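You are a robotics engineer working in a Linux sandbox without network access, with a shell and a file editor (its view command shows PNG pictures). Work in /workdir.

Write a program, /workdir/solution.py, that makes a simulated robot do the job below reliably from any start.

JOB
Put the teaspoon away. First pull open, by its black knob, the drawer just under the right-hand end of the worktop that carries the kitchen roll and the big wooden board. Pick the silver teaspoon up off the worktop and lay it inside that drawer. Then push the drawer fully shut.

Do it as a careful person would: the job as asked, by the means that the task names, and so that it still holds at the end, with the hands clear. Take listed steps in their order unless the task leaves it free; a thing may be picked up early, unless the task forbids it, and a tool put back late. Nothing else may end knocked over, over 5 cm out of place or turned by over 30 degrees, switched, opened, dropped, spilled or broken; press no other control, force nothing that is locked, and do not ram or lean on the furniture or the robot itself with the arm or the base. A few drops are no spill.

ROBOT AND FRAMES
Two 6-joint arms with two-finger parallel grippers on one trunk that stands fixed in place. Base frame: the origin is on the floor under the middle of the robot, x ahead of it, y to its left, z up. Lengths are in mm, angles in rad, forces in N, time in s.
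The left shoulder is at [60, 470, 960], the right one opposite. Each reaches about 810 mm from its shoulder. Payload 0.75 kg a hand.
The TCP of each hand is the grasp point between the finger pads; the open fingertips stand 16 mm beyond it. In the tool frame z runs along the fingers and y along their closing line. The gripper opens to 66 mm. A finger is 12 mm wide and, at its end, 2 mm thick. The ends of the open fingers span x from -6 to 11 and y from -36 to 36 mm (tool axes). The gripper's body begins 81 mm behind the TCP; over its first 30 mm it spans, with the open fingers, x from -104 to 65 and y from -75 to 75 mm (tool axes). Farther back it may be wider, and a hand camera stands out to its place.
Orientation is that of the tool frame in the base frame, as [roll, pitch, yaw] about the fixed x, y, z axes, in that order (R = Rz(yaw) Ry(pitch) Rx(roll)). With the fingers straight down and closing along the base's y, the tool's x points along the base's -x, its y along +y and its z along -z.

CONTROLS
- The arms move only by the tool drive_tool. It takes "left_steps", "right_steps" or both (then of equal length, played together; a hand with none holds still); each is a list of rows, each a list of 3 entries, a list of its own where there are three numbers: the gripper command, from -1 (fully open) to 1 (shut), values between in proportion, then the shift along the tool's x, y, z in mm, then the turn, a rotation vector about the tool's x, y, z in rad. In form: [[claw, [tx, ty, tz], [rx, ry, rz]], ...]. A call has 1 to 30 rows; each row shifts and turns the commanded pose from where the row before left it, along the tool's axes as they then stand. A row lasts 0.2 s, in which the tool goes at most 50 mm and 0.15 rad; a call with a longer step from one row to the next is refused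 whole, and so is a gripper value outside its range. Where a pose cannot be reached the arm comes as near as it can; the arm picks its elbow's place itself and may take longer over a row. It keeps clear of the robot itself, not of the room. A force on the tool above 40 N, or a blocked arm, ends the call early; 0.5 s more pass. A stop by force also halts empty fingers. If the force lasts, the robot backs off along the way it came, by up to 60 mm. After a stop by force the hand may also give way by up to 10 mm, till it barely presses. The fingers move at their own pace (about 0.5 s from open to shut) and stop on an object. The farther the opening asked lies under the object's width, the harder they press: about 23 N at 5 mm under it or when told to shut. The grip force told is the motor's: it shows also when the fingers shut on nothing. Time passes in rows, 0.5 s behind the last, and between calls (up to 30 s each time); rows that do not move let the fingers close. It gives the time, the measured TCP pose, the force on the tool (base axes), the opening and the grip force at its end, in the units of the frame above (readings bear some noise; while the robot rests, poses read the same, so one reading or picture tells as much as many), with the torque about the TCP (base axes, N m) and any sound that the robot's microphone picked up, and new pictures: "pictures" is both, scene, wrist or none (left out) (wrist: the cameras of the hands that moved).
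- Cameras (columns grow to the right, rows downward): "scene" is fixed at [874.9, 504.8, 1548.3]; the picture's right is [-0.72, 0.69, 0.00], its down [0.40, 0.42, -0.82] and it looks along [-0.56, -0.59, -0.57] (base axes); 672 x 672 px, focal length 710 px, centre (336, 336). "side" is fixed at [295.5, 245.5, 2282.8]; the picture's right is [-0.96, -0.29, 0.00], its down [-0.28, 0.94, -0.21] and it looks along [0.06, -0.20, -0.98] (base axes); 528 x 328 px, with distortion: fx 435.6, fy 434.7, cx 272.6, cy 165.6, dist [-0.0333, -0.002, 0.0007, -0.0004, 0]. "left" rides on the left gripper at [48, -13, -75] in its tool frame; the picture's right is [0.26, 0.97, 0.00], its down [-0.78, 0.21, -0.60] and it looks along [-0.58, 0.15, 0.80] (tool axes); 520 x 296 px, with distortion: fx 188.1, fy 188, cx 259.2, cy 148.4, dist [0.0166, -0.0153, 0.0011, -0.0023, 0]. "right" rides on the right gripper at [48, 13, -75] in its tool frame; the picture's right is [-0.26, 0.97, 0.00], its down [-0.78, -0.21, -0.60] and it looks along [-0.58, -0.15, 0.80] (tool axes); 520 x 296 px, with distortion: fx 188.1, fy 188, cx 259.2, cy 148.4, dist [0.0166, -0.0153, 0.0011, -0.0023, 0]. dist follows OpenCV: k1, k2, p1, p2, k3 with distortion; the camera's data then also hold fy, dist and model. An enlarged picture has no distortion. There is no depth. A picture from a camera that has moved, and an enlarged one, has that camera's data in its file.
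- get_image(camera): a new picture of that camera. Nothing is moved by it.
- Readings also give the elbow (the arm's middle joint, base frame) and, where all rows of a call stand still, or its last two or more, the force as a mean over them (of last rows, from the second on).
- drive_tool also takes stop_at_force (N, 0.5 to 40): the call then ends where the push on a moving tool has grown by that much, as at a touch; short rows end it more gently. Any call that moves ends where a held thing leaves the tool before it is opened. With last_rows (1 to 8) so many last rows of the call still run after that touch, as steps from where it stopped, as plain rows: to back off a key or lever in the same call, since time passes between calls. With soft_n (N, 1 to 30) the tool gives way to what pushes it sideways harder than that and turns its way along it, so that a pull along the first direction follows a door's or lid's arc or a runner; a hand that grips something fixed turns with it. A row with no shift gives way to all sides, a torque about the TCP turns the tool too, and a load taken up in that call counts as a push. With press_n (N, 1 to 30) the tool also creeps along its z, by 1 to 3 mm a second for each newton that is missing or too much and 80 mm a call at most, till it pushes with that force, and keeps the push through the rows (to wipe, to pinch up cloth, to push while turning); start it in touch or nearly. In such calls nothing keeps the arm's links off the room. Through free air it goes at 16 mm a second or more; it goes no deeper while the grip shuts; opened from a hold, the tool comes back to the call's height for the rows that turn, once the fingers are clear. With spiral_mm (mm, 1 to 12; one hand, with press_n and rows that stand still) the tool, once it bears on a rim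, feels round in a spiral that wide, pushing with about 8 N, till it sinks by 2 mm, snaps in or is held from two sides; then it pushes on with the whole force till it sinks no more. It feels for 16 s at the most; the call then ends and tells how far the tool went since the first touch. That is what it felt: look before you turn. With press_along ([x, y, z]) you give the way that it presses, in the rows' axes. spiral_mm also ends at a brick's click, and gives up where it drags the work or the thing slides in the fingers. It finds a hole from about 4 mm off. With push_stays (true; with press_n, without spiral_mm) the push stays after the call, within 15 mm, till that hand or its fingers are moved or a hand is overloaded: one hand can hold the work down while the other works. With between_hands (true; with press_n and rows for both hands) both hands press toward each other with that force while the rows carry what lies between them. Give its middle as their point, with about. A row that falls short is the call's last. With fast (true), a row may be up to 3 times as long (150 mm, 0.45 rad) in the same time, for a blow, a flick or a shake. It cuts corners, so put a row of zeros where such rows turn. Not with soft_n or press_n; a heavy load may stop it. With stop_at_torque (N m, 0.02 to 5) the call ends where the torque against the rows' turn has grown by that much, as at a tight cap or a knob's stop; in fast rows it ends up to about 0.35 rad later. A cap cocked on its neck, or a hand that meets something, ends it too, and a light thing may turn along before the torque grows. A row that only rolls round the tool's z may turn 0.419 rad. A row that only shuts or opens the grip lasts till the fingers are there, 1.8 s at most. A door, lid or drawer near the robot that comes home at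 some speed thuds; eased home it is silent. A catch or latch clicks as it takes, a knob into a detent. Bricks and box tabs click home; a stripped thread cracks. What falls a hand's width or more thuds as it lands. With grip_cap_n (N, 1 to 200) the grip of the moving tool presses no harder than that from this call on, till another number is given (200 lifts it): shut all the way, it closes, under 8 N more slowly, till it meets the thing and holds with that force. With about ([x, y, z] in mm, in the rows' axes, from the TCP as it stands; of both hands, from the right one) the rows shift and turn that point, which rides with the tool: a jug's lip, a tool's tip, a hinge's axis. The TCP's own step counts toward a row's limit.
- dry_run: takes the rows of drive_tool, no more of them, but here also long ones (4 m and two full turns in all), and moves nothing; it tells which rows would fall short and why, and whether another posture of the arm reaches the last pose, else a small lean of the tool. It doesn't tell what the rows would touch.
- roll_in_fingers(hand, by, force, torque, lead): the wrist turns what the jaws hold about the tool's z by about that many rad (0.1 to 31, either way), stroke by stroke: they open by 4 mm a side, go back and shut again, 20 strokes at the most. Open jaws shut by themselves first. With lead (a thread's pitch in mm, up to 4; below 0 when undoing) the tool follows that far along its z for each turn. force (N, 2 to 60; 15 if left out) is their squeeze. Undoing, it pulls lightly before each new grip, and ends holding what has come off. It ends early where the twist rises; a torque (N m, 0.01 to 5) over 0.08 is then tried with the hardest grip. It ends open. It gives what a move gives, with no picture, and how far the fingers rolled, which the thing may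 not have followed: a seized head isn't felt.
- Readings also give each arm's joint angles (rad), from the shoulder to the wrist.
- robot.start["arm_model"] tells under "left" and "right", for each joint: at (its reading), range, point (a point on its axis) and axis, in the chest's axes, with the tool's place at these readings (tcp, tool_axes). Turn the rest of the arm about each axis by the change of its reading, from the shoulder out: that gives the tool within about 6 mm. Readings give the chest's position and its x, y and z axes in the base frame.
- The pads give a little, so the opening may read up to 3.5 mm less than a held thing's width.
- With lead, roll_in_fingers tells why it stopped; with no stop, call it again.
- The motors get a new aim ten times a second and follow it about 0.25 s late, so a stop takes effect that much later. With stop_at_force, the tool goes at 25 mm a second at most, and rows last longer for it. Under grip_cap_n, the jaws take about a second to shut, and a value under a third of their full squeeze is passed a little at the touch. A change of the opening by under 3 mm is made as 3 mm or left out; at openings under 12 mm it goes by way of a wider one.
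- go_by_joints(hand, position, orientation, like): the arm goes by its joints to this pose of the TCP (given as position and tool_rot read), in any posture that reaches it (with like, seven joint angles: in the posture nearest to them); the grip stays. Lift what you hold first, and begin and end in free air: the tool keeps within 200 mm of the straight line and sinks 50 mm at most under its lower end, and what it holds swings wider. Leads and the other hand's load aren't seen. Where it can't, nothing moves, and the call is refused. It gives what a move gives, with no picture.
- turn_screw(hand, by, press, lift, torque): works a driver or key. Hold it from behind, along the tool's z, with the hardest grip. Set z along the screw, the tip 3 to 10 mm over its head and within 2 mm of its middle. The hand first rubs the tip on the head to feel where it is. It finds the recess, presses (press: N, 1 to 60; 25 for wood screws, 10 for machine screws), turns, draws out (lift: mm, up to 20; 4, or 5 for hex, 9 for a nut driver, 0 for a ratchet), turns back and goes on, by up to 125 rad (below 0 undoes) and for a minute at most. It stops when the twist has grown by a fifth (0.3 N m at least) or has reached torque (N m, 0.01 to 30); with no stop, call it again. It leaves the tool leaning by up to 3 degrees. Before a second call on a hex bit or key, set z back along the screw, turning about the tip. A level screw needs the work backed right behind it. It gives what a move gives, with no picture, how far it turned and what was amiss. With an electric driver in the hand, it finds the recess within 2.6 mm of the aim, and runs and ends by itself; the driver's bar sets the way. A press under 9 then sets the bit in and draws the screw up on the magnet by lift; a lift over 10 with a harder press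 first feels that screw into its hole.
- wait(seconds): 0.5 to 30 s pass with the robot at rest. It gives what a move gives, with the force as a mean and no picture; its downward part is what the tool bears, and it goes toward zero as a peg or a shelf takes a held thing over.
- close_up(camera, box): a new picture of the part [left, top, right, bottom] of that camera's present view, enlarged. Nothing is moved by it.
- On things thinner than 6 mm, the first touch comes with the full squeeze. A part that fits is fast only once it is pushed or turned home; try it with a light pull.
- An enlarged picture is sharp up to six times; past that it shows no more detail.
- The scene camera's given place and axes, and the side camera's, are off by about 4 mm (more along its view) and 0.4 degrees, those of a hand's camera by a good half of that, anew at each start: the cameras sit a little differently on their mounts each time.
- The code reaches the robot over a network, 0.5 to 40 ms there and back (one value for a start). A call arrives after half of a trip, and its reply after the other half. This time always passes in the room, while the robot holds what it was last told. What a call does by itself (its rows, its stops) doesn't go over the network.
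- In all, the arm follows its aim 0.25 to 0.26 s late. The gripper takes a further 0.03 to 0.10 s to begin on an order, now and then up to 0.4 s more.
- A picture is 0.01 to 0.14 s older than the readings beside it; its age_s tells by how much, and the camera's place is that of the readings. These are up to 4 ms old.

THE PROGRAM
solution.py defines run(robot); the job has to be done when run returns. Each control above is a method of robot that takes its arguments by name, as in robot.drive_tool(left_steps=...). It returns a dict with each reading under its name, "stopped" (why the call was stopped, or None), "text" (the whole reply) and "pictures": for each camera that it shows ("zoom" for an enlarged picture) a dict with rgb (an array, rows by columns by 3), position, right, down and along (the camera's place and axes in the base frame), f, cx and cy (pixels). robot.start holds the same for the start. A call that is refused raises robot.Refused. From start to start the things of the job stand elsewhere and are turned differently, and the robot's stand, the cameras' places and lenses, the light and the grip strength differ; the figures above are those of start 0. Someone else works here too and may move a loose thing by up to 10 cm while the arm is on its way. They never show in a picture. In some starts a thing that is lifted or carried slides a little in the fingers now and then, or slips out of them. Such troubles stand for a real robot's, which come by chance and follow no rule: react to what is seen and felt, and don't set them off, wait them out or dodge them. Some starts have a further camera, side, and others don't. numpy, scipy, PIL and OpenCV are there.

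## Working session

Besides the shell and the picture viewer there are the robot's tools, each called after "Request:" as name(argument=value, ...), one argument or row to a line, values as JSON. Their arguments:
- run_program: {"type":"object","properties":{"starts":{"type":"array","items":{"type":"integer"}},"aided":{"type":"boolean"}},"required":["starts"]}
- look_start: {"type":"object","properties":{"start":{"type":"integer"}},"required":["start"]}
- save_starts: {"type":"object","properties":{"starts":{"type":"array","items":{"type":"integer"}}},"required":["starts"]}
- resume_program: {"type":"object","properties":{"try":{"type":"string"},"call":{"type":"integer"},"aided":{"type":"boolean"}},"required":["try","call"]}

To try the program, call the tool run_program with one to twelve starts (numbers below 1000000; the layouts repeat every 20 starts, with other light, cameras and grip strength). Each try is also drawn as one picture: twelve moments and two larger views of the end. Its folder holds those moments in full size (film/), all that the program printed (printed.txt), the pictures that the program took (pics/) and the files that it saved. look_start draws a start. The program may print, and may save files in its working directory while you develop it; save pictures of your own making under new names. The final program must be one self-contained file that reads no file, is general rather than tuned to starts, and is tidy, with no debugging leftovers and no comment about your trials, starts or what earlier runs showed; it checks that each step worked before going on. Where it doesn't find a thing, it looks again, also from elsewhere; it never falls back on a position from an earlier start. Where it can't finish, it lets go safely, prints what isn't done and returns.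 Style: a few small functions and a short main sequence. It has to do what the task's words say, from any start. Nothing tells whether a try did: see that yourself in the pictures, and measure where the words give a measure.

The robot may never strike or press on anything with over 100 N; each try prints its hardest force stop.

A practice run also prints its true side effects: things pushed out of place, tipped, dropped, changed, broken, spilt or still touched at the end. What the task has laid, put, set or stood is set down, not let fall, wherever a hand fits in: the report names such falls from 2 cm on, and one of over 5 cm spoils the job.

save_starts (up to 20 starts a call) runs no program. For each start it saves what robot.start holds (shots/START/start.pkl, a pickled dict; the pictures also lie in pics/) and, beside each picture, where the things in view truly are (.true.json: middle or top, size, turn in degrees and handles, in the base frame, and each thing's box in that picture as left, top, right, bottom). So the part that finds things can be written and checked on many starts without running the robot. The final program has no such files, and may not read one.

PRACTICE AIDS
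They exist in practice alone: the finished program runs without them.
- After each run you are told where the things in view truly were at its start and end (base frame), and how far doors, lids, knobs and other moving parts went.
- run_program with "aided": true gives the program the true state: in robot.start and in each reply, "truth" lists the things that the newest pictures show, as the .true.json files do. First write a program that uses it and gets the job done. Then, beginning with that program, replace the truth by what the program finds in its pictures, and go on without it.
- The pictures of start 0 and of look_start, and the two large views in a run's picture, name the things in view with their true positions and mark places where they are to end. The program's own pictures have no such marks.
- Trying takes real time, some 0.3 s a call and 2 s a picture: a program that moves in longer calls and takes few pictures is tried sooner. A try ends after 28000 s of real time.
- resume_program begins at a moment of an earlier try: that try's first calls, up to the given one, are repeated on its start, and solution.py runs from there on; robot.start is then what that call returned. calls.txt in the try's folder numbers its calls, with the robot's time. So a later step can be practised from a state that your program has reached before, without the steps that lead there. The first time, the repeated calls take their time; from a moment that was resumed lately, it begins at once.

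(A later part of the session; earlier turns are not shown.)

```bash
cd /workdir/dev && ls && wc -l see.py plan.py act.py dbg.py x6.py && cat build.py && cat act.py
```

```text
a.png
a0.png
a6.png
act.py
act_v1.py
b.png
beakers.pkl
build.py
common.py
dbg.py
e1.py
e10.py
e11.py
e12.py
e13.py
e14.py
e15.py
e2.py
e3.py
e4.py
e5.py
e6.py
e7.py
e8.py
e9.py
kd.py
kdata.pkl
kin.py
lib.py
mk6.sh
p6.txt
plan.py
plan5.txt
plan_v1.py
s.sh
sd.py
see.py
see_v1.py
sk.pkl
sm.py
t1.py
t10.py
t11.py
t12.py
t13.py
t14.py
t15.py
t16.py
t17.py
t18.py
t19.py
t2.py
t20.py
t21.py
t22.py
t23.py
t24.py
t25.py
t26.py
t27.py
t28.py
t29.py
t3.py
t30.py
t31.py
t32.py
t33.py
t34.py
t35.py
t36.py
t37.py
t38.py
t4.py
t5.py
t6.py
t7.py
t8.py
t9.py
tr.sh
v.py
v2
v3
variants.txt
x1.py
x2.py
x3.py
x4.py
x5.py
x6.py
  280 see.py
  271 plan.py
  462 act.py
   21 dbg.py
   30 x6.py
 1064 total
import sys,re
see=open('see.py').read();plan=open('plan.py').read();act=open('act.py').read()
plan=plan.replace('import numpy as np\n','').replace('from see import *\n','')
s=see+plan+act
if 'final' in sys.argv: s=''.join(l for l in s.splitlines(True) if not l.rstrip().endswith('#D'))
else: s+='\n\n'+open('dbg.py').read()
open('../solution.py','w').write(s)


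# ---------------------------------------------------------------- moving and looking

class Stuck(Exception):
    """A step cannot be finished; the hands are empty and clear when this is raised."""


class Arm:
    """One arm with its latest readings."""

    def __init__(self, robot, hand):
        self.robot, self.hand, self.claw, self.has_spoon, self.parking = robot, hand, -1.0, False, None
        self.note(robot.start)

    def note(self, reply):
        self.p = np.array(reply[self.hand + "_position"])
        self.R = Rotation.from_euler("xyz", reply[self.hand + "_tool_rot"]).as_matrix()
        self.width, self.stopped = reply[self.hand + "_grip_width"], reply.get("stopped")
        self.picture, self.clicked = reply.get("pictures", {}).get(self.hand), "click" in str(reply.get("heard"))
        self.has_spoon &= "left the tool" not in str(self.stopped)
        self.reply = reply  #D
        trace(self)  #D

    def play(self, poses, start=None, **options):
        """Go through poses, one row each."""
        rows = [[self.claw, ((p - last_p) @ last_R).tolist(), turn_between(last_R, R).tolist()]
                for (last_p, last_R), (p, R) in zip([start or (self.p, self.R)] + poses, poses)]
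        self.note(self.robot.drive_tool(**{self.hand + "_steps": rows}, **options))

    def move(self, p, R=None, step=25, width=None, **options):
        """Go straight to a pose, by about step a row."""
        R = self.R if R is None else R
        self.claw = self.claw if width is None else 1 - width / 33
        rows = max(1, np.linalg.norm(p - self.p) / step, np.linalg.norm(turn_between(self.R, R)) / 0.1)
        self.play(between((self.p, self.R), (p, R), min(30, int(np.ceil(rows)))), **options)

    def settle(self, p, R, width=None):
        """Go to a pose, then make up for what the joints' friction held back."""
        self.move(p, R, step=15, width=width)
        if not self.stopped and np.linalg.norm(p - self.p) > 3:
            self.move(p, R, step=8)

    def grip(self, width):
        self.move(self.p, width=width)

    def press(self, way, force, rows):
        """Creep along a way, for so many rows, until the tool bears on something with this force."""
        self.play([(self.p, self.R)] * rows, press_n=force, press_along=(way @ self.R).tolist())

    def touch_down(self, level):
        """Sink until the tool bears lightly on something; True if that is at about this height."""
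        last = np.inf
        while last - self.p[2] > 3 and self.p[2] > level - 20:
            last = self.p[2]
            self.press(-UP, 3, int(np.clip((last - level) / 2, 6, 30)))
        return abs(self.p[2] - level) < 15

    def by_joints(self, p, R, retries=2):
        """Go by the joints; where no way is found, go a little of it straight and ask again."""
        try:
            self.note(self.robot.go_by_joints(hand=self.hand, position=p.tolist(),
                                              orientation=Rotation.from_matrix(R).as_euler("xyz").tolist(),
                                              like=np.insert(joints(self.hand, p, R)[0], 2, 0).tolist()))
        except self.robot.Refused:
            say('REFUSED', retries, joints(self.hand, p, R)[0])  #D
            if not retries:
                raise
            self.move(*between((self.p, self.R), (p, R), 5)[0])
            self.by_joints(p, R, retries - 1)

    def swing(self, p, R):
        """Go through free air; a wide turn is made with the arm folded."""
        now, then = (joints(self.hand, *pose)[0][0] for pose in ((self.p, self.R), (p, R)))
        if abs(then - now) > 1.2:
            self.by_joints(*folded(self.hand, (now + then) / 2))
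        self.by_joints(p, R)

    def rise(self):
        self.move(*raised(self.hand, self.p, self.R))

    def park(self):
        self.swing(*folded(self.hand, self.parking))


def set_parking(arms, waists):
    for arm, waist in zip(arms.values(), waists):
        if waist != arm.parking:
            arm.parking = waist
            arm.park()


def fixed_cameras(robot):
    return {name: pic for name, pic in robot.start["pictures"].items() if name not in SIDE}


def view(robot, camera, pic, middle, half):
    """An enlarged picture of what lies within half of middle, from the camera that took pic; None if out of view."""
    centre, radius = project(pic, middle), half * pic["f"] / np.linalg.norm(middle - pic["position"])
    low, high = np.clip([centre - radius, centre + radius], 0, pic["rgb"].shape[1::-1])
    if not (high - low > 30).all():
        return None
    keep(camera, zoomed := robot.close_up(camera=camera, box=[int(edge) for edge in (*low, *high)])["pictures"]["zoom"]); return zoomed  #D
    return robot.close_up(camera=camera, box=[int(edge) for edge in (*low, *high)])["pictures"]["zoom"]


def see_knob(robot, room, guess, reach):
    """The knob's place as the fixed camera sees it, or None."""
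    pic = view(robot, room.camera, fixed_cameras(robot)[room.camera], guess, 110)
    score, place = find_knob(pic, guess, room.n, reach) if pic else (0, None)
    say('scene knob %.2f' % score, pic and room.local(at_height(pic, place, KNOB_Z)).round(1))  #D
    return at_height(pic, place, KNOB_Z) if score > 0.25 else None


def rough_rooms(robot, arms):
    """The room as one fixed camera after another finds it, with the arms folded one way after another."""
    for waist, camera in itertools.product((-0.8, -1.8, 0.0), sorted(fixed_cameras(robot))):
        set_parking(arms, (waist, waist))
        pic = robot.get_image(camera=camera)["pictures"][camera]
        keep(camera, pic)  #D
        found = find_worktop(pic)
        if found:
            room = Room(*found)
            room.beaker = find_beaker(pic, room)
            yield room


def survey(robot, arms):
    """Find the worktop, the knob under its right-hand end and the fixed camera that has the freest view of them."""
    for arm in arms.values():
        arm.rise()
    for room in rough_rooms(robot, arms):
        plans = {camera: [plan_parking(room, hand, pic["position"]) for hand in arms]
                 for camera, pic in sorted(fixed_cameras(robot).items())}
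        if FIXED: plans = {FIXED: plans[FIXED]}  #D
        for room.camera in sorted(plans, key=lambda camera: -min(100, min(plans[camera])[0])):
            say('camera', room.camera, np.round(plans[room.camera], 1).ravel())  #D
            set_parking(arms, [waist for _, waist in plans[room.camera]])
            knob = see_knob(robot, room, room.place(0, 0, KNOB_Z), 18)
            if knob is not None:
                room.origin = knob * (1, 1, 0)
                NOTE['room'] = room  #D
                return room
    raise Stuck("I cannot find the drawer")


# ---------------------------------------------------------------- the drawer

def measure_opening(robot, room):
    """Update the opening from the knob's place along its track; True if the knob was seen."""
    for opening in sorted([room.opening, *range(0, 321, 40)], key=lambda opening: abs(opening - room.opening)):
        knob = see_knob(robot, room, room.place(0, opening, KNOB_Z), 25)
        if knob is not None and abs(room.local(knob)[0]) < 10:
            room.opening = room.local(knob)[1]
            return True
    return False


def strokes(room, goal, contact):
    """Plans for one stroke after another; a hand that got nowhere gives way to the other."""
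    hands = list(SIDE)
    for _ in range(6):
        plan = plan_stroke(room, goal, contact, hands) or plan_stroke(room, goal, contact, SIDE)
        if not plan:
            return
        say('stroke', NOTE['stroke'])  #D
        opening = room.opening
        yield plan
        hands = [hand for hand in SIDE if hand != plan[0] or abs(room.opening - opening) > FREE]


def come_before(arm, p, R, width):
    before, above = way_in(arm.hand, p, R)
    arm.swing(above, R)
    arm.move(before, R, width=width)
    arm.move(before, R, pictures="wrist")


def back_away(arm):
    (before, above), R = way_in(arm.hand, arm.p, arm.R), arm.R
    arm.move(before, R, step=15)
    arm.move(above, R)
    arm.park()


def look_at_knob(arm, room, guess, reach):
    """The knob's place as the hand camera sees it, or None."""
    keep(arm.hand, arm.picture)  #D
    for reach, step in ((reach, 6), (6, 2)):
        depths = np.arange(-reach, reach + 1, step)
        score, guess = find_knob(arm.picture, guess, room.n, reach, depths, np.linspace(-0.11, 0.11, 5))
    say('hand knob %.2f' % score, room.local(guess).round(1), 'tool', ((guess - arm.p) @ arm.R).round(1))  #D
    return guess if score > 0.28 else None


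def holds_knob(arm):
    return 20 < arm.width < 34


def take_knob(arm, room, R):
    """Home in on the knob with the hand camera, touch the drawer's front and close; True if the knob is held."""
    knob, sightings = room.place(0, room.opening, KNOB_Z), 0
    for _ in range(8):
        seen = look_at_knob(arm, room, knob, 18 if sightings else 54)
        if seen is None:
            arm.move(arm.p + R @ (10, 0, -20), R, step=8, pictures="wrist")
            continue
        knob, sightings = seen, sightings + 1
        grasp = around_knob(room, knob, R)
        if (np.abs((grasp - arm.p) @ room.axes) < (2.5, 22, 3)).all() or sightings == 5:
            break
        arm.move(grasp + (30 if sightings == 1 else 16) * room.n, R, step=8, pictures="wrist")
    if seen is None:
        return False
    arm.press(-room.n, 5, int(np.clip((arm.p - grasp) @ room.n / 2.5 + 3, 4, 16)))
    arm.grip(0)
    say('held', arm.width, 'tool', ((knob - arm.p) @ arm.R).round(1))  #D
    return holds_knob(arm)


def tug(arm, room, strength):
    """Lean back from the held knob; if the catch still holds, flick the wrist and draw the arm in."""
    base, p, R = shoulder(arm.hand), arm.p, arm.R
    knob, out = p + R @ FINGERTIP - FRONT * room.n, outward(arm.hand, p)
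    sideways = np.cross(out, room.n)[2]

    def pose(waist, wrist, draw):
        swing, flick = turned(waist * sideways * UP), turned(-wrist * abs(sideways) * R[:, 1])
        return base + swing @ (knob + flick @ (p - knob) - draw * out - base), swing @ flick @ R

    def gained():
        return (arm.p - p) @ room.n

    within_limit = [w for w in np.arange(-0.2, 0, 0.01) if joints(arm.hand, *pose(0, w, 0))[0][1] < HIGH[1] - 0.015]
    lean = [pose(0.085 * min(1, row / 3), min(within_limit, default=0) * row / 5, 0) for row in range(1, 6)]
    arm.play(lean)
    say('lean %.2f' % min(within_limit, default=0), gained().round(1))  #D
    if not arm.stopped and gained() < FREE:
        arm.play([pose(0.1, 0, 0), pose(0.12, 0.2, strength - 20 * out @ room.n)], start=lean[-1], fast=True)
        say('tug', strength, gained().round(1))  #D
    if arm.stopped and holds_knob(arm) and gained() > 6:
        arm.move(arm.p + 49 * room.n, step=50)
        say('follow', gained().round(1))  #D


def pull(arm, room, R, goal):
    """Take the knob and draw it out to the goal; where the catch holds, take it anew and tug harder."""
    for strength in (12, 18, 24, 24):
        if not take_knob(arm, room, R):
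            return
        shut = arm.p - room.opening * room.n
        if room.opening < FREE:
            tug(arm, room, strength)
        if holds_knob(arm) and (arm.p - shut) @ room.n > FREE:
            for _ in range(3):
                arm.move(arm.p + (goal - (arm.p - shut) @ room.n) * room.n, R, step=12, soft_n=8)
                room.opening = (arm.p - shut) @ room.n
                say('pull', room.opening.round(1))  #D
                if not (arm.stopped and holds_knob(arm)):
                    break
            return
        arm.grip(54)
        arm.move(shut + (room.opening + 35) * room.n, R, step=12, pictures="wrist")


def open_drawer(robot, arms, room):
    goal = widest_opening(room)
    for hand, R, reach in strokes(room, goal, on_knob):
        arm = arms[hand]
        come_before(arm, on_knob(room, hand, room.opening, R), R, 54)
        pull(arm, room, R, reach)
        arm.grip(54)
        back_away(arm)
        measure_opening(robot, room)
        if room.opening > min(goal - 15, 255):
            return
    if room.opening < 215:
        raise Stuck("the drawer did not open far enough")


def push_home(arm, room, R):
    """Ease the drawer in until its catch clicks."""
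    for force in (15, 15, 22, 28):
        if not arm.clicked:
            arm.move(arm.p - 40 * room.n, R, step=1, stop_at_force=force)
            say('home', force, arm.clicked)  #D


def shut_drawer(robot, arms, room):
    for hand, R, reach in strokes(room, 0, on_panel):
        arm = arms[hand]
        come_before(arm, on_panel(room, hand, room.opening, R), R, 0)
        arm.move(on_panel(room, hand, room.opening + 25, R), R, step=12)
        arm.move(on_panel(room, hand, max(reach, 30), R), R, step=12)
        if reach == 0:
            push_home(arm, room, R)
        room.opening = reach
        back_away(arm)
        if measure_opening(robot, room) and room.opening < 1.5:
            return
    raise Stuck("I cannot see the drawer fully shut")


# ---------------------------------------------------------------- the spoon

def see_spoon(robot, arms, room, camera):
    """The spoon's middle and yaw on the worktop as this camera sees it, or None."""
    if camera in arms:
        arms[camera].swing(*lookout(camera, room.place(60, -130, TOP)))
    pic = robot.get_image(camera=camera)["pictures"][camera]
    keep(camera, pic)  #D
    best = NO_MATCH
    for u, n in ((-20, -90), (180, -90), (-20, -280), (180, -280)):
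        zoomed = best[0] < 0.65 and view(robot, camera, pic, room.place(u, n, TOP), 190)
        if zoomed:
            best = best_of([best, find_spoon(zoomed, room.place(u, n, TOP), 145, allowed=room.on_stone)])
    if camera in arms:
        arms[camera].park()
    else:
        room.beaker = find_beaker(pic, room)
    say(camera, 'spoon %.2f' % best[0], best[0] and room.local(best[1]).round()[:2], best[0] and np.degrees(best[2]).round())  #D
    return best[1:] if best[0] > 0.38 else None


def look_at_spoon(arm, middle, yaw, reach):
    """The spoon's middle and yaw from the hand camera, or None if it is not about there."""
    pic = view(arm.robot, arm.hand, arm.picture, middle, 110)
    score, *found = find_spoon(pic, middle, reach, yaw + np.radians(range(-12, 13, 2))) if pic else NO_MATCH
    say('hand spoon %.2f' % score, score and (found[0] - middle).round(1), score and np.degrees(found[1] - yaw).round(), 'tool', score and ((found[0] - arm.p) @ arm.R).round(1))  #D
    return found if score > 0.3 else None


def drawer_views(robot, room):
    return [view(robot, camera, pic, room.gap_middle(), 250) for camera, pic in fixed_cameras(robot).items()]


def spoon_in_drawer(robot, room, before):
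    """The middle and yaw of a spoon in the drawer that was not there in the pictures before, or None."""
    matches = [NO_MATCH]
    for old, now in zip(before, drawer_views(robot, room)):
        def is_new(points):
            return room.in_gap(points, -60) & (sample(now, points, changes(old, now))[0] > 0)

        if old and now:
            matches.append(find_spoon(now, room.gap_middle(), 240, allowed=is_new))
            match = matches[-1]; say('drawer spoon %.2f' % match[0], match[0] and room.local(match[1]).round()[:2], match[0] and np.degrees(match[2]).round())  #D
    score, *found = best_of(matches)
    return found if score > 0.3 else None


def carry(arm, way):
    """Take the spoon through these poses; False as soon as the robot tells that it has left the fingers.

    The opening does not show this: held by its flat sides, the handle can read as nothing.
    """
    for pose in way:
        if arm.has_spoon:
            arm.settle(*pose)
    return arm.has_spoon


def close_on_spoon(arm, middle, yaw, R, along):
    """Home in on the handle with the hand camera, touch down around it and close."""
    for back, reach in ((75, 45), (45, 18)):
        arm.move(on_handle(middle, yaw, along, R, back) + whole_view(R), R, step=12, pictures="wrist")
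        found = look_at_spoon(arm, middle, yaw, reach)
        if not found:
            return
        middle, yaw = found
    grasp = on_handle(middle, yaw, along, R)
    arm.settle(grasp + 22 * UP, R, width=32)
    if arm.touch_down(grasp[2]):
        say('down', ((grasp - arm.p) @ arm.R + SPOON_IN_HAND).round(1))  #D
        arm.move(arm.p + R[:, 2] * 13 * abs(R[2, 1]), width=0)  # the lower finger of a tilted hand stays down
        arm.grip(0)
        arm.has_spoon = arm.width > 0.7


def pick_spoon(arm, middle, yaw, R, along):
    """Take the spoon and lift it, or else go back the way the hand came; True if the spoon is held."""
    far = on_handle(middle, yaw, along, R, way_down(middle))
    arm.swing(*raised(arm.hand, far, R))
    arm.move(far, R, width=66)
    close_on_spoon(arm, middle, yaw, R, along)
    if carry(arm, [(arm.p + 20 * UP - 12 * R[:, 2], R)]):
        return True
    arm.grip(max(30, arm.width))
    arm.move(far, R, step=15)
    return False


def lay_spoon(arm, room, direction):
    """Bring the held spoon to rest on the drawer's floor, or else back where it was; True if it is laid."""
    start = arm.p, arm.R
    *way, (rest, R) = plan_laying(room, arm.hand, start, direction)
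    say('lay', NOTE['lay'])  #D
    carry(arm, way)
    for shift in np.outer((0, 20, -20), room.n):
        if carry(arm, [(way[-1][0] + shift, R), (rest + shift + 25 * UP, R)]) and arm.touch_down(rest[2]):
            say('touch', ((arm.p - rest) @ room.axes).round(1))  #D
            return arm.has_spoon
    if carry(arm, way[::-1] + [start]):
        arm.touch_down(start[0][2] - 30)
    return False


def let_go(arm):
    """Open the fingers, rise clear of drawer and worktop, and park."""
    arm.grip(max(30, arm.width))
    arm.has_spoon = False
    arm.move(np.r_[arm.p[:2], max(arm.p[2] + 40, TOP + 70)], step=10)
    arm.rise()
    arm.park()


def stow_spoon(robot, arms, room):
    """Lay the spoon in the drawer; one that slips from the fingers is taken up again from where it fell."""
    best, other = room.camera, max(fixed_cameras(robot), key=lambda camera: camera != room.camera)
    nearer = min(SIDE, key=lambda hand: np.linalg.norm(room.place(60, -130, TOP) - shoulder(hand)))
    before, fallen, failed, trouble = drawer_views(robot, room), None, [], "I cannot find the spoon"
    cameras = (best, best, other, nearer, best, other, nearer, best)
    cameras = CAMS or cameras  #D
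    if BEFORE: before = BEFORE; fallen = spoon_in_drawer(robot, room, before)  #D
    for camera in cameras:
        found = fallen or see_spoon(robot, arms, room, camera)
        if not found:
            continue
        failed = [(middle, axes) for middle, axes in failed if np.linalg.norm(middle - found[0]) < 25]
        if FLIP and not failed: failed.append((found[0], plan_grasp(room, *found, [])[1]))  #D
        plan, trouble = plan_grasp(room, *found, [axes for _, axes in failed]), "the spoon is out of reach"
        if not plan:
            continue
        say('grasp', NOTE['grasp'], 'view %.2f' % (plan[1][2] @ SIGHT))  #D
        hand, R, along, direction = plan
        lifted = pick_spoon(arms[hand], *found, R, along)
        laid = lifted and lay_spoon(arms[hand], room, direction)
        trouble = None if lifted and room.in_gap(arms[hand].p) else "I could not bring the spoon into the drawer"
        let_go(arms[hand])
        fallen = spoon_in_drawer(robot, room, before)
        if laid and fallen:
            return
        failed.append((found[0], R))
    if fallen:
        print("Not done: setting the spoon down. It slipped and fell into the drawer, and I cannot take it up again.")
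    elif trouble:
        raise Stuck(trouble)
    else:
        print("The spoon left the fingers over the drawer and is not on the worktop, but I cannot see it inside.")


def run(robot):
    arms = {hand: Arm(robot, hand) for hand in SIDE}
    to_do = ["opening the drawer", "laying the spoon in the drawer", "shutting the drawer"]
    try:
        room = survey(robot, arms)
        for step in (open_drawer, stow_spoon, shut_drawer):
            step(robot, arms, room)
            to_do.pop(0)
    except (Stuck, robot.Refused) as reason:
        print(f"Not done: {', '.join(to_do)} ({reason}).")
    finally:  #D
        finish()  #D
```

```bash
cd /workdir/dev && cat x6.py p6.txt mk6.sh dbg.py s.sh
```

```text
def run(robot):
    arm = Arm(robot, 'right'); arm.claw = 1.0
    n = np.array([-0.7071, 0.7071, 0]); u = np.cross(UP, n); axes = np.c_[u, n, UP]
    base, p, R = shoulder(arm.hand), arm.p, arm.R
    knob = p + R @ FINGERTIP - FRONT * n
    w0 = p - HAND * R[:, 2]; L = np.linalg.norm(knob - w0)
    def pose(waist, lift, lead, draw=0, down=0):
        w = base + turned(lift * unit(np.cross(w0 - base, UP))) @ (w0 - base) - draw * outward('right', w0)
        d = knob - w; s = -d @ n - np.sqrt(L * L - d @ d + (d @ n) ** 2)
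        a, b = unit(knob - w0), unit(d + s * n)
        turn = frame(unit(np.cross(n, b)), b) @ frame(unit(np.cross(n, a)), a).T if ROLL else turned(np.cross(a, b))
        Q = turn @ R
        Q = turned(-lead * Q[:, 1]) @ turned(down * unit(np.cross(UP, Q[:, 2]))) @ Q
        swing = turned(waist * UP)
        return base + swing @ (w + HAND * Q[:, 2] - base), swing @ Q
    def rep(tag):
        r = arm.reply
        d = [t['now'] for t in r.get('truth') or [] if t['name'] == 'cutlery drawer']
        q = np.array(r['right_joint angles'])[[0, 1, 3, 4, 5, 6]]
        print(tag, 'd', *d, ((arm.p - p) @ axes).round(), 'F', (np.array(r['right_contact_force']) @ axes).round(), 'M', (np.array(r['right_wrist_torque']) @ axes).round(1), arm.width, 'q', q, 'e', (joints('right', *last)[0] - q).round(2), r.get('heard', ''), (r.get('stopped') or '')[25:70])
        return arm.stopped or d[0] > 15
    last = (p, R)
    def go(*states, **kw):
        nonlocal last
        poses = [pose(*s) for s in states]
        arm.play(poses, start=last, **kw); last = poses[-1]
        return rep(str(np.round(states[-1], 2)))
    rep('start')
    PLAN
    import re
    def truth(): return [t['now'] for t in arm.reply.get('truth') or [] if t['name'] == 'cutlery drawer'][0]
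    def attempt(w1, w2, top, rows, k, lead=0):
        nonlocal last
        states = [(w1 * i / 3, 0, 0) for i in (1, 2, 3, 3)] + [(w1 + (w2 - w1) * i / rows, top * i / rows, lead, -1 - k * top * i / rows) for i in range(1, rows + 1)]
        try: arm.play([pose(*s) for s in states], fast=True)
        except robot.Refused as e: return 'refused'
        f = re.search(r'at (\d+) N', arm.stopped or '')
        out = '%.0f%s%s%s' % (truth(), 'c' * arm.clicked, '@' + f.group(1) if f else 'B' if arm.stopped else '', '' if holds_knob(arm) else 'X')
        if truth() > 15: arm.move(p + 30 * n, R, step=10)
        arm.move(p + 3 * n, R, step=10); arm.grip(45); arm.move(p + 8 * n, R, step=10); arm.move(p + 3 * n, R, step=10); arm.press(-n, 5, 5); arm.grip(0)
        return out
    for v in VARIANTS:
        print(v, *[attempt(*v) for _ in range(2)])
ROLL = False
VARIANTS = [(0.11, 0.2, 0.16, 2, -40), (0.11, 0.24, 0.12, 1, 0), (0.11, 0.13, 0.12, 1, -100), (0.11, 0.22, 0.08, 1, -300), (0.11, 0.36, 0.2, 2, 0), (0.11, 0.13, 0.14, 1, 0)]
cd /workdir/dev && python3 build.py && sed -e '/    PLAN/{r p6.txt' -e 'd}' x6.py >> ../solution.py
import pickle
LOG = []
TRACE = []
np.set_printoptions(precision=2, suppress=True, linewidth=200)
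def keep(cam, pic):
    LOG.append(dict(cam=cam, pic=pic, at=len(TRACE)))
def say(*a):
    line = ' '.join(str(x) for x in a)
    TRACE.append('## ' + line)
def trace(arm):
    r = arm.reply; h = arm.hand; room = NOTE.get('room')
    tr = ' '.join('%s' % (t['now'] if 'drawer' in t['name'] else (room.local(np.array(t['centre'])).round() if room else '', t['yaw'], t['tilt'])) if 'drawer' in t['name'] else 'spoon %s %s %s' % (room.local(np.array(t['centre'])).round() if room else '', t['yaw'], t['tilt']) for t in r.get('truth') or [] if t['name'] in ('cutlery drawer', 'teaspoon'))
    F = np.array(r[h + '_contact_force'])
    TRACE.append('%5.1f %s %s F%s w%.1f g%.0f q%s %s %s | %s' % (r['time_s'], h[0], (room.local(arm.p) if room else arm.p).round(), (F @ room.axes if room else F).round(), arm.width, r[h + '_grasp_force'], np.array(r[h + '_joint angles'])[[0, 1, 3, 4, 5, 6]], r.get('heard', ''), ('STOP ' + r['stopped'][:110]) if r.get('stopped') else '', tr))
def finish():
    open('trace.txt', 'w').write('\n'.join(TRACE) + '\n')
    pickle.dump(LOG, open('log.pkl', 'wb'))
CAMS = None
FIXED = None
FLIP = False
BEFORE = None
python3 /workdir/dev/sm.py $1 | sed -E 's/(sk 0\.[01][0-9] \[[^|]*\| ){2,}/sk-- | /g; s/ slack /s/g; s/grasp right along/gr/; s/ \| h / h/; s/ in / i/; s/ turned / t/; s/ spoon / /g; s/\] F\[[^]]*\]/]/g; s/ \| /|/g' | cut -c1-${2:-1000} | grep .
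```

```bash
cd /workdir/dev && cat see.py
```

```text
"""Put the teaspoon away: open the drawer by its knob, lay the spoon inside and push the drawer shut.

Lengths are in mm and angles in rad. A pose is a pair (p, R): the TCP's place and the tool's axes as columns.
"""
import itertools

import cv2
import numpy as np
from scipy.spatial.transform import Rotation

UP = np.array([0, 0, 1.0])
NO_MATCH = (0, None, None)

# The furniture. Where it stands is found in the pictures.
TOP, SLAB, KNOB_Z, FLOOR = 910.0, 870.0, 785.0, 736.0  # heights: worktop, its underside, knob, drawer's floor
END, EDGE = 289.0, 8.0  # from the shut knob to the worktop's right-hand end, and out to its front edge
FRONT = -10.5  # from the knob's middle out to where the fingertips meet the drawer's front
FREE = 20.0  # opening beyond which the drawer no longer draws itself shut
KNOB = np.array([(-24, 7.5), (-21, 4.5), (-8, 4.5), (-3, 14), (2, 15), (8, 11), (10, 3)])  # (along its axis, radius)
PLATE = np.array([(12, 14), (28, 7), (42, 5), (54, 10), (64, 3), (71, 7), (79.5, 0)])  # (sideways, half height)

# The robot.
SIDE = {"left": -1, "right": 1}
UPPER, FORE, HAND, CRANK = 305.9, 300.0, 200.0, 0.1974  # link lengths and the upper arm's crank angle
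LOW = np.array([-3.05, -1.81, 0.2, -3.05, 0.15, -2.85])
HIGH = np.array([3.05, 1.22, 3.1, 3.05, 2.19, 2.85])
STAND = ((-240, -600, 0), (170, 600, 833))
FINGERTIP, SPOON_IN_HAND = np.array([5, 0, 16.0]), np.array([0, 0, 6.0])
SIGHT = np.array([-0.5, 0, 0.87])  # the way the hand camera looks at what is about to be taken, in the tool
CLEAR = 1130.0  # height at which a hand travels over everything within its reach
NOTE = {}  #D


# ---------------------------------------------------------------- geometry

def unit(v):
    return v / np.linalg.norm(v, axis=-1, keepdims=True)


def dot(a, b):
    return (a * b).sum(-1)


def heading(angle):
    return np.stack([np.cos(angle), np.sin(angle), 0 * angle], -1)


def frame(y, z):
    return np.stack([np.cross(y, z), y, z], -1)


def turned(rotvec):
    return Rotation.from_rotvec(rotvec).as_matrix()


def turn_between(R, end_R):
    """The rotation vector, in R's own axes, that leads from R to end_R."""
    return Rotation.from_matrix(R.T @ end_R).as_rotvec()


def between(start, end, count):
    """Evenly spaced poses on the straight way from start to end, the end included."""
    (p, R), (end_p, end_R) = start, end
    turn = turn_between(R, end_R)
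    return [(p + part * (end_p - p), R @ turned(part * turn)) for part in np.arange(1, count + 1) / count]


def lattice(origin, a, b, along_a, along_b):
    return origin + along_a[None, :, None] * a + along_b[:, None, None] * b


def best_of(matches):
    return max(matches, key=lambda match: match[0])


# ---------------------------------------------------------------- finding things in pictures

def project(pic, points):
    """Pixel coordinates of base-frame points (NaN behind the camera)."""
    d = np.asarray(points, float) - pic["position"]
    depth = d @ pic["along"]
    depth = np.where(depth > 1, depth, np.nan)
    x, y = d @ pic["right"] / depth, d @ pic["down"] / depth
    if pic.get("dist") is not None:
        k1, k2, p1, p2, k3 = pic["dist"]
        r2 = np.minimum(x * x + y * y, 3)
        gain = 1 + r2 * (k1 + r2 * (k2 + r2 * k3))
        x, y = x * gain + 2 * p1 * x * y + p2 * (r2 + 2 * x * x), y * gain + 2 * p2 * x * y + p1 * (r2 + 2 * y * y)
    return np.stack([pic["cx"] + pic["f"] * x, pic["cy"] + pic.get("fy", pic["f"]) * y], -1)


def sample(pic, points, image=None):
    """Values of a picture at a 2-D array of base-frame points, and which of them are in view."""
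    image = np.float32(pic["rgb"] if image is None else image)
    px = np.nan_to_num(project(pic, points), nan=-9).clip(-9, 9999).astype(np.float32) - 0.5
    seen = (px > 0).all(-1) & (px < np.array(image.shape[1::-1]) - 1).all(-1)
    return cv2.remap(image, px[..., 0], px[..., 1], cv2.INTER_LINEAR, borderMode=cv2.BORDER_REPLICATE), seen


def at_height(pic, points, z):
    """Where the camera's rays through these points meet the level z."""
    ray = points - pic["position"]
    return pic["position"] + ray * (z - pic["position"][2]) / ray[..., 2:]


def blur(image, sigma):
    return cv2.GaussianBlur(image.astype(np.float32), (0, 0), sigma)


def disc(size):
    return cv2.getStructuringElement(cv2.MORPH_ELLIPSE, (size, size))


def warmth(rgb):
    return (rgb[..., 0] - rgb[..., 2]) / (rgb[..., 0] + rgb[..., 2] + 20)


def speckle(rgb):
    """How strongly a picture varies in every direction at once: high on the stone, low on plain things and edges."""
    gy, gx = np.gradient(blur(np.log(rgb.mean(-1) + 15), 1))
    xx, yy, xy = blur(gx * gx, 2), blur(gy * gy, 2), blur(gx * gy, 2)
    weak, strong = (np.sqrt(np.abs(xx + yy + sign * np.hypot(xx - yy, 2 * xy))) for sign in (-1, 1))
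    return weak - 0.15 * strong


def crispness(rgb):
    """The finest detail of an enlarged picture; the stone has none, polished metal has much."""
    light = np.log(np.float32(rgb) + 25)
    fine = blur(np.linalg.norm(blur(light, 0.9) - blur(light, 1.7), axis=-1), 1.5)
    return (np.log(fine / np.median(fine) + 1e-3) / np.log(5)).clip(0, 1)


def changes(before, now):
    """Where a picture differs from an earlier one by more than a small shift explains, with a margin around."""
    old, new = blur(before["rgb"], 1), blur(now["rgb"], 1)
    excess = np.abs(new - new.clip(cv2.erode(old, disc(9)), cv2.dilate(old, disc(9)))).max(-1)
    return cv2.dilate(np.uint8(blur(excess, 1.5) > 25), disc(31))


def front_edge(points, facing):
    """The longest straight run of rim points that faces the robot: (its point nearest the origin, normal), or None."""
    on_edge = np.zeros(len(points), bool)
    for angle in np.radians(np.arange(90, 270, 0.5)):
        offset = np.where(np.cos(facing - angle) > 0.9, points @ heading(angle), np.nan)
        votes, bins = np.histogram(offset, np.arange(-900, -150, 2.0))
        near = np.abs(offset - bins[np.convolve(votes, np.ones(3), "same").argmax()] - 1) < 4
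        on_edge = max(on_edge, near, key=np.sum)
    if on_edge.sum() < 35:
        return None
    dx, dy, x, y = cv2.fitLine(points[on_edge, :2].astype(np.float32), cv2.DIST_HUBER, 1, 0.01, 0.001).ravel()
    n = np.array([dy, -dx, 0.0]) * np.sign(dx * y - dy * x)
    return n * (np.array([x, y, 0]) @ n), n


def right_end(pic, top, front, n):
    """The front corner of the worktop's right-hand end, from the points of its top."""
    u = np.cross(UP, n)
    depth = ((front - top) @ n) // 9
    rough = np.percentile([(top[depth == row] @ u).max() for row in range(2, 30) if (depth == row).any()], 70)
    across = rough + np.arange(-55, 55, 1.0)
    level = TOP - 3 if pic["position"] @ u < rough else SLAB
    rgb, seen = sample(pic, lattice(front + UP * level, u, n, across, np.arange(-330, -10, 2.0)))
    change = np.linalg.norm(np.gradient(cv2.GaussianBlur(np.log(rgb + 15), (0, 0), 0.8, sigmaY=4), axis=1), axis=-1)
    return front + u * across[(np.sqrt(change.clip(0, 0.15)) * seen).sum(0).argmax()]


def find_worktop(pic):
    """From the speckled stone over the wooden cabinet: (place to expect the shut knob, outward direction), or None."""
    grid = lattice(UP * TOP, heading(0), heading(np.pi / 2), np.arange(200, 1200, 3.0), np.arange(-1000, 800, 3.0))
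    rgb, seen = sample(pic, grid)
    stone = blur(((speckle(rgb) - 0.003) / 0.005).clip(0, 1) * (warmth(rgb) < 0.22) * seen, 2) > 0.5
    stone = cv2.morphologyEx(np.uint8(stone), cv2.MORPH_OPEN, disc(15))
    count, labels, stats, _ = cv2.connectedComponentsWithStats(stone)
    if count < 2 or stats[1:, -1].max() < 2500:
        return None
    stone = labels == 1 + stats[1:, -1].argmax()
    wood = np.uint8(blur(warmth(rgb), 0.7) > 0.3)
    rim = (wood > cv2.erode(wood, disc(3))) & (cv2.dilate(np.uint8(stone), disc(13)) > 0) & seen
    edge = front_edge(at_height(pic, grid[rim], SLAB), np.arctan2(*np.gradient(blur(wood, 2)))[rim])
    if not edge:
        return None
    front, n = edge
    return right_end(pic, grid[stone], front, n) - END * np.cross(UP, n) - EDGE * n + KNOB_Z * UP, n


def knob_shapes(n, with_plate):
    """Convex pieces of the knob, and of its back plate, as points around the knob's middle."""
    u = np.cross(UP, n)
    turn = np.linspace(0, 2 * np.pi, 24)[:, None]
    rings = [out * n + radius * (np.cos(turn) * u + np.sin(turn) * UP) for out, radius in KNOB]
    outline = np.vstack([PLATE[::-1] * (-1, 1), PLATE])
    bars = [np.array([x * u + sign * half * UP + KNOB[0, 0] * n for sign in (-1, 1)]) for x, half in outline]
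    rows = [rings, bars] if with_plate else [rings[1:]]
    return [np.vstack(pair) for row in rows for pair in zip(row, row[1:])]


def find_knob(pic, guess, n, reach, depths=(0,), rolls=(0,)):
    """The best match for the black knob within reach of the line of sight to guess: (score, place)."""
    step, half = 0.6, 130
    eye = pic["position"]
    sight, distance = unit(guess - eye), np.linalg.norm(guess - eye)
    a = unit(np.cross(sight, UP))
    b = np.cross(sight, a)
    span = step * np.arange(-half - reach // step, half + reach // step + 1)
    grid = lattice(guess, a, b, span, span)
    rgb, seen = sample(pic, grid)
    if not seen.any():
        return 0, guess
    red = (rgb[..., 0] - rgb[..., 2]).clip(0)
    dark = np.where(seen, 1 / (1 + (red / (0.3 * np.percentile(red[seen], 75) + 1)) ** 2), 0.5).astype(np.float32)
    pieces, matches = knob_shapes(n, len(depths) > 1), []
    for depth, roll in itertools.product(depths, rolls):
        shape, axes = np.zeros((2 * half + 1,) * 2, np.uint8), turned(roll * sight) @ np.c_[a, b]
        for piece in pieces:
            rays = piece + (distance + depth) * sight
            flat = rays @ axes * distance / (rays @ sight)[:, None] / step + half
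            cv2.fillConvexPoly(shape, cv2.convexHull(np.int32(flat * 16)), 1, shift=4)
        kernel = blur(shape, 1) - blur(shape, 6)
        score = cv2.matchTemplate(dark, 2 * kernel / np.abs(kernel).sum(), cv2.TM_CCORR)
        row, col = np.unravel_index(score.argmax(), score.shape)
        matches.append((score.max(), eye + (distance + depth) * unit(grid[row + half, col + half] - eye)))
    return best_of(matches)


def spoon_parts():
    """Points of the handle and of the bowl in the spoon's own frame, each with the bare strip around it."""
    x = np.arange(-68, 20, 2.0)
    z = np.interp(x, [-70, -62, -50, -10, 10, 24], [2.5, 1.5, 2.5, 10, 13, 13])
    half = np.interp(x, [-70, -30, 20], [4.3, 3.5, 1.5])
    turn = np.linspace(-2.6, 2.6, 40)
    handle = [np.c_[x, y, z] for y in (-half, 0 * half, half, -half - 6, half + 6)]
    end = np.array([[-80, y, 2] for y in np.linspace(-4, 4, 12)])
    bowl = [np.c_[46.5 + a * np.cos(turn), b * np.sin(turn), 10 + 0 * turn]
            for a, b in ((23, 14), (20, 11), (13, 7), (31, 22))]
    return [(np.vstack(handle[:3]), np.vstack(handle[3:] + [end])), (np.vstack(bowl[:3]), bowl[3])]


def mean_under(image, offsets):
    """For every pixel, the mean of the image at these offsets from it."""
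    kernel = np.zeros((141, 141), np.float32)
    cols, rows = (offsets + 70).round().astype(int).clip(0, 140).T
    np.add.at(kernel, (rows, cols), 1 / len(offsets))
    return cv2.filter2D(image.astype(np.float32), -1, kernel, borderType=cv2.BORDER_CONSTANT)


def find_spoon(pic, middle, reach, yaws=np.radians(range(0, 360, 4)), allowed=lambda points: True):
    """The best match for the spoon lying level with middle and within reach of it: (score, middle, yaw)."""
    step = 1.5
    span = np.arange(-reach - 100, reach + 100, step)
    grid = lattice(middle, heading(0), heading(np.pi / 2), span, span)
    rgb, seen = sample(pic, grid)
    inside = (np.linalg.norm(grid - middle, axis=-1) < reach) & seen & allowed(grid)
    if not inside.any():
        return NO_MATCH
    crisp = sample(pic, grid, crispness(pic["rgb"]))[0] * seen
    tint = blur(np.log(rgb + 15), 1.5)
    tint -= np.median(tint[inside], 0)
    unlike_ground = np.abs(tint.mean(-1)) / 0.6 + np.abs(tint[..., 0] - tint[..., 2]) / 0.35 - 0.6
    busy = np.maximum(crisp, unlike_ground.clip(0, 1) * seen)
    matches = []
    for yaw in yaws:
        axes, score = np.array([heading(yaw), heading(yaw + np.pi / 2), UP]), inside
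        for part in spoon_parts():
            metal, ground = (at_height(pic, middle + points @ axes, middle[2]) - middle for points in part)
            contrast = mean_under(crisp, metal[:, :2] / step) - mean_under(busy, ground[:, :2] / step)
            score = score * np.sqrt(contrast.clip(0))
        at = np.unravel_index(score.argmax(), score.shape)
        matches.append((score[at], grid[at], yaw))
    return best_of(matches)


def find_beaker(pic, room):
    """Where the orange beaker stands on the worktop (room coordinates), or None."""
    grid = lattice(room.place(0, 0, TOP), room.u, room.n, np.arange(-100, END, 3.0), np.arange(-400, 0, 3.0))
    rgb, seen = sample(pic, grid)
    inside = grid[cv2.erode(np.uint8((warmth(rgb) > 0.3) & seen), disc(13), borderValue=0) > 0]
    if not len(inside):
        return None
    distance = np.linalg.norm(inside - pic["position"], axis=-1)
    return room.local(inside[distance < distance.min() + 10].mean(0))[:2]
```

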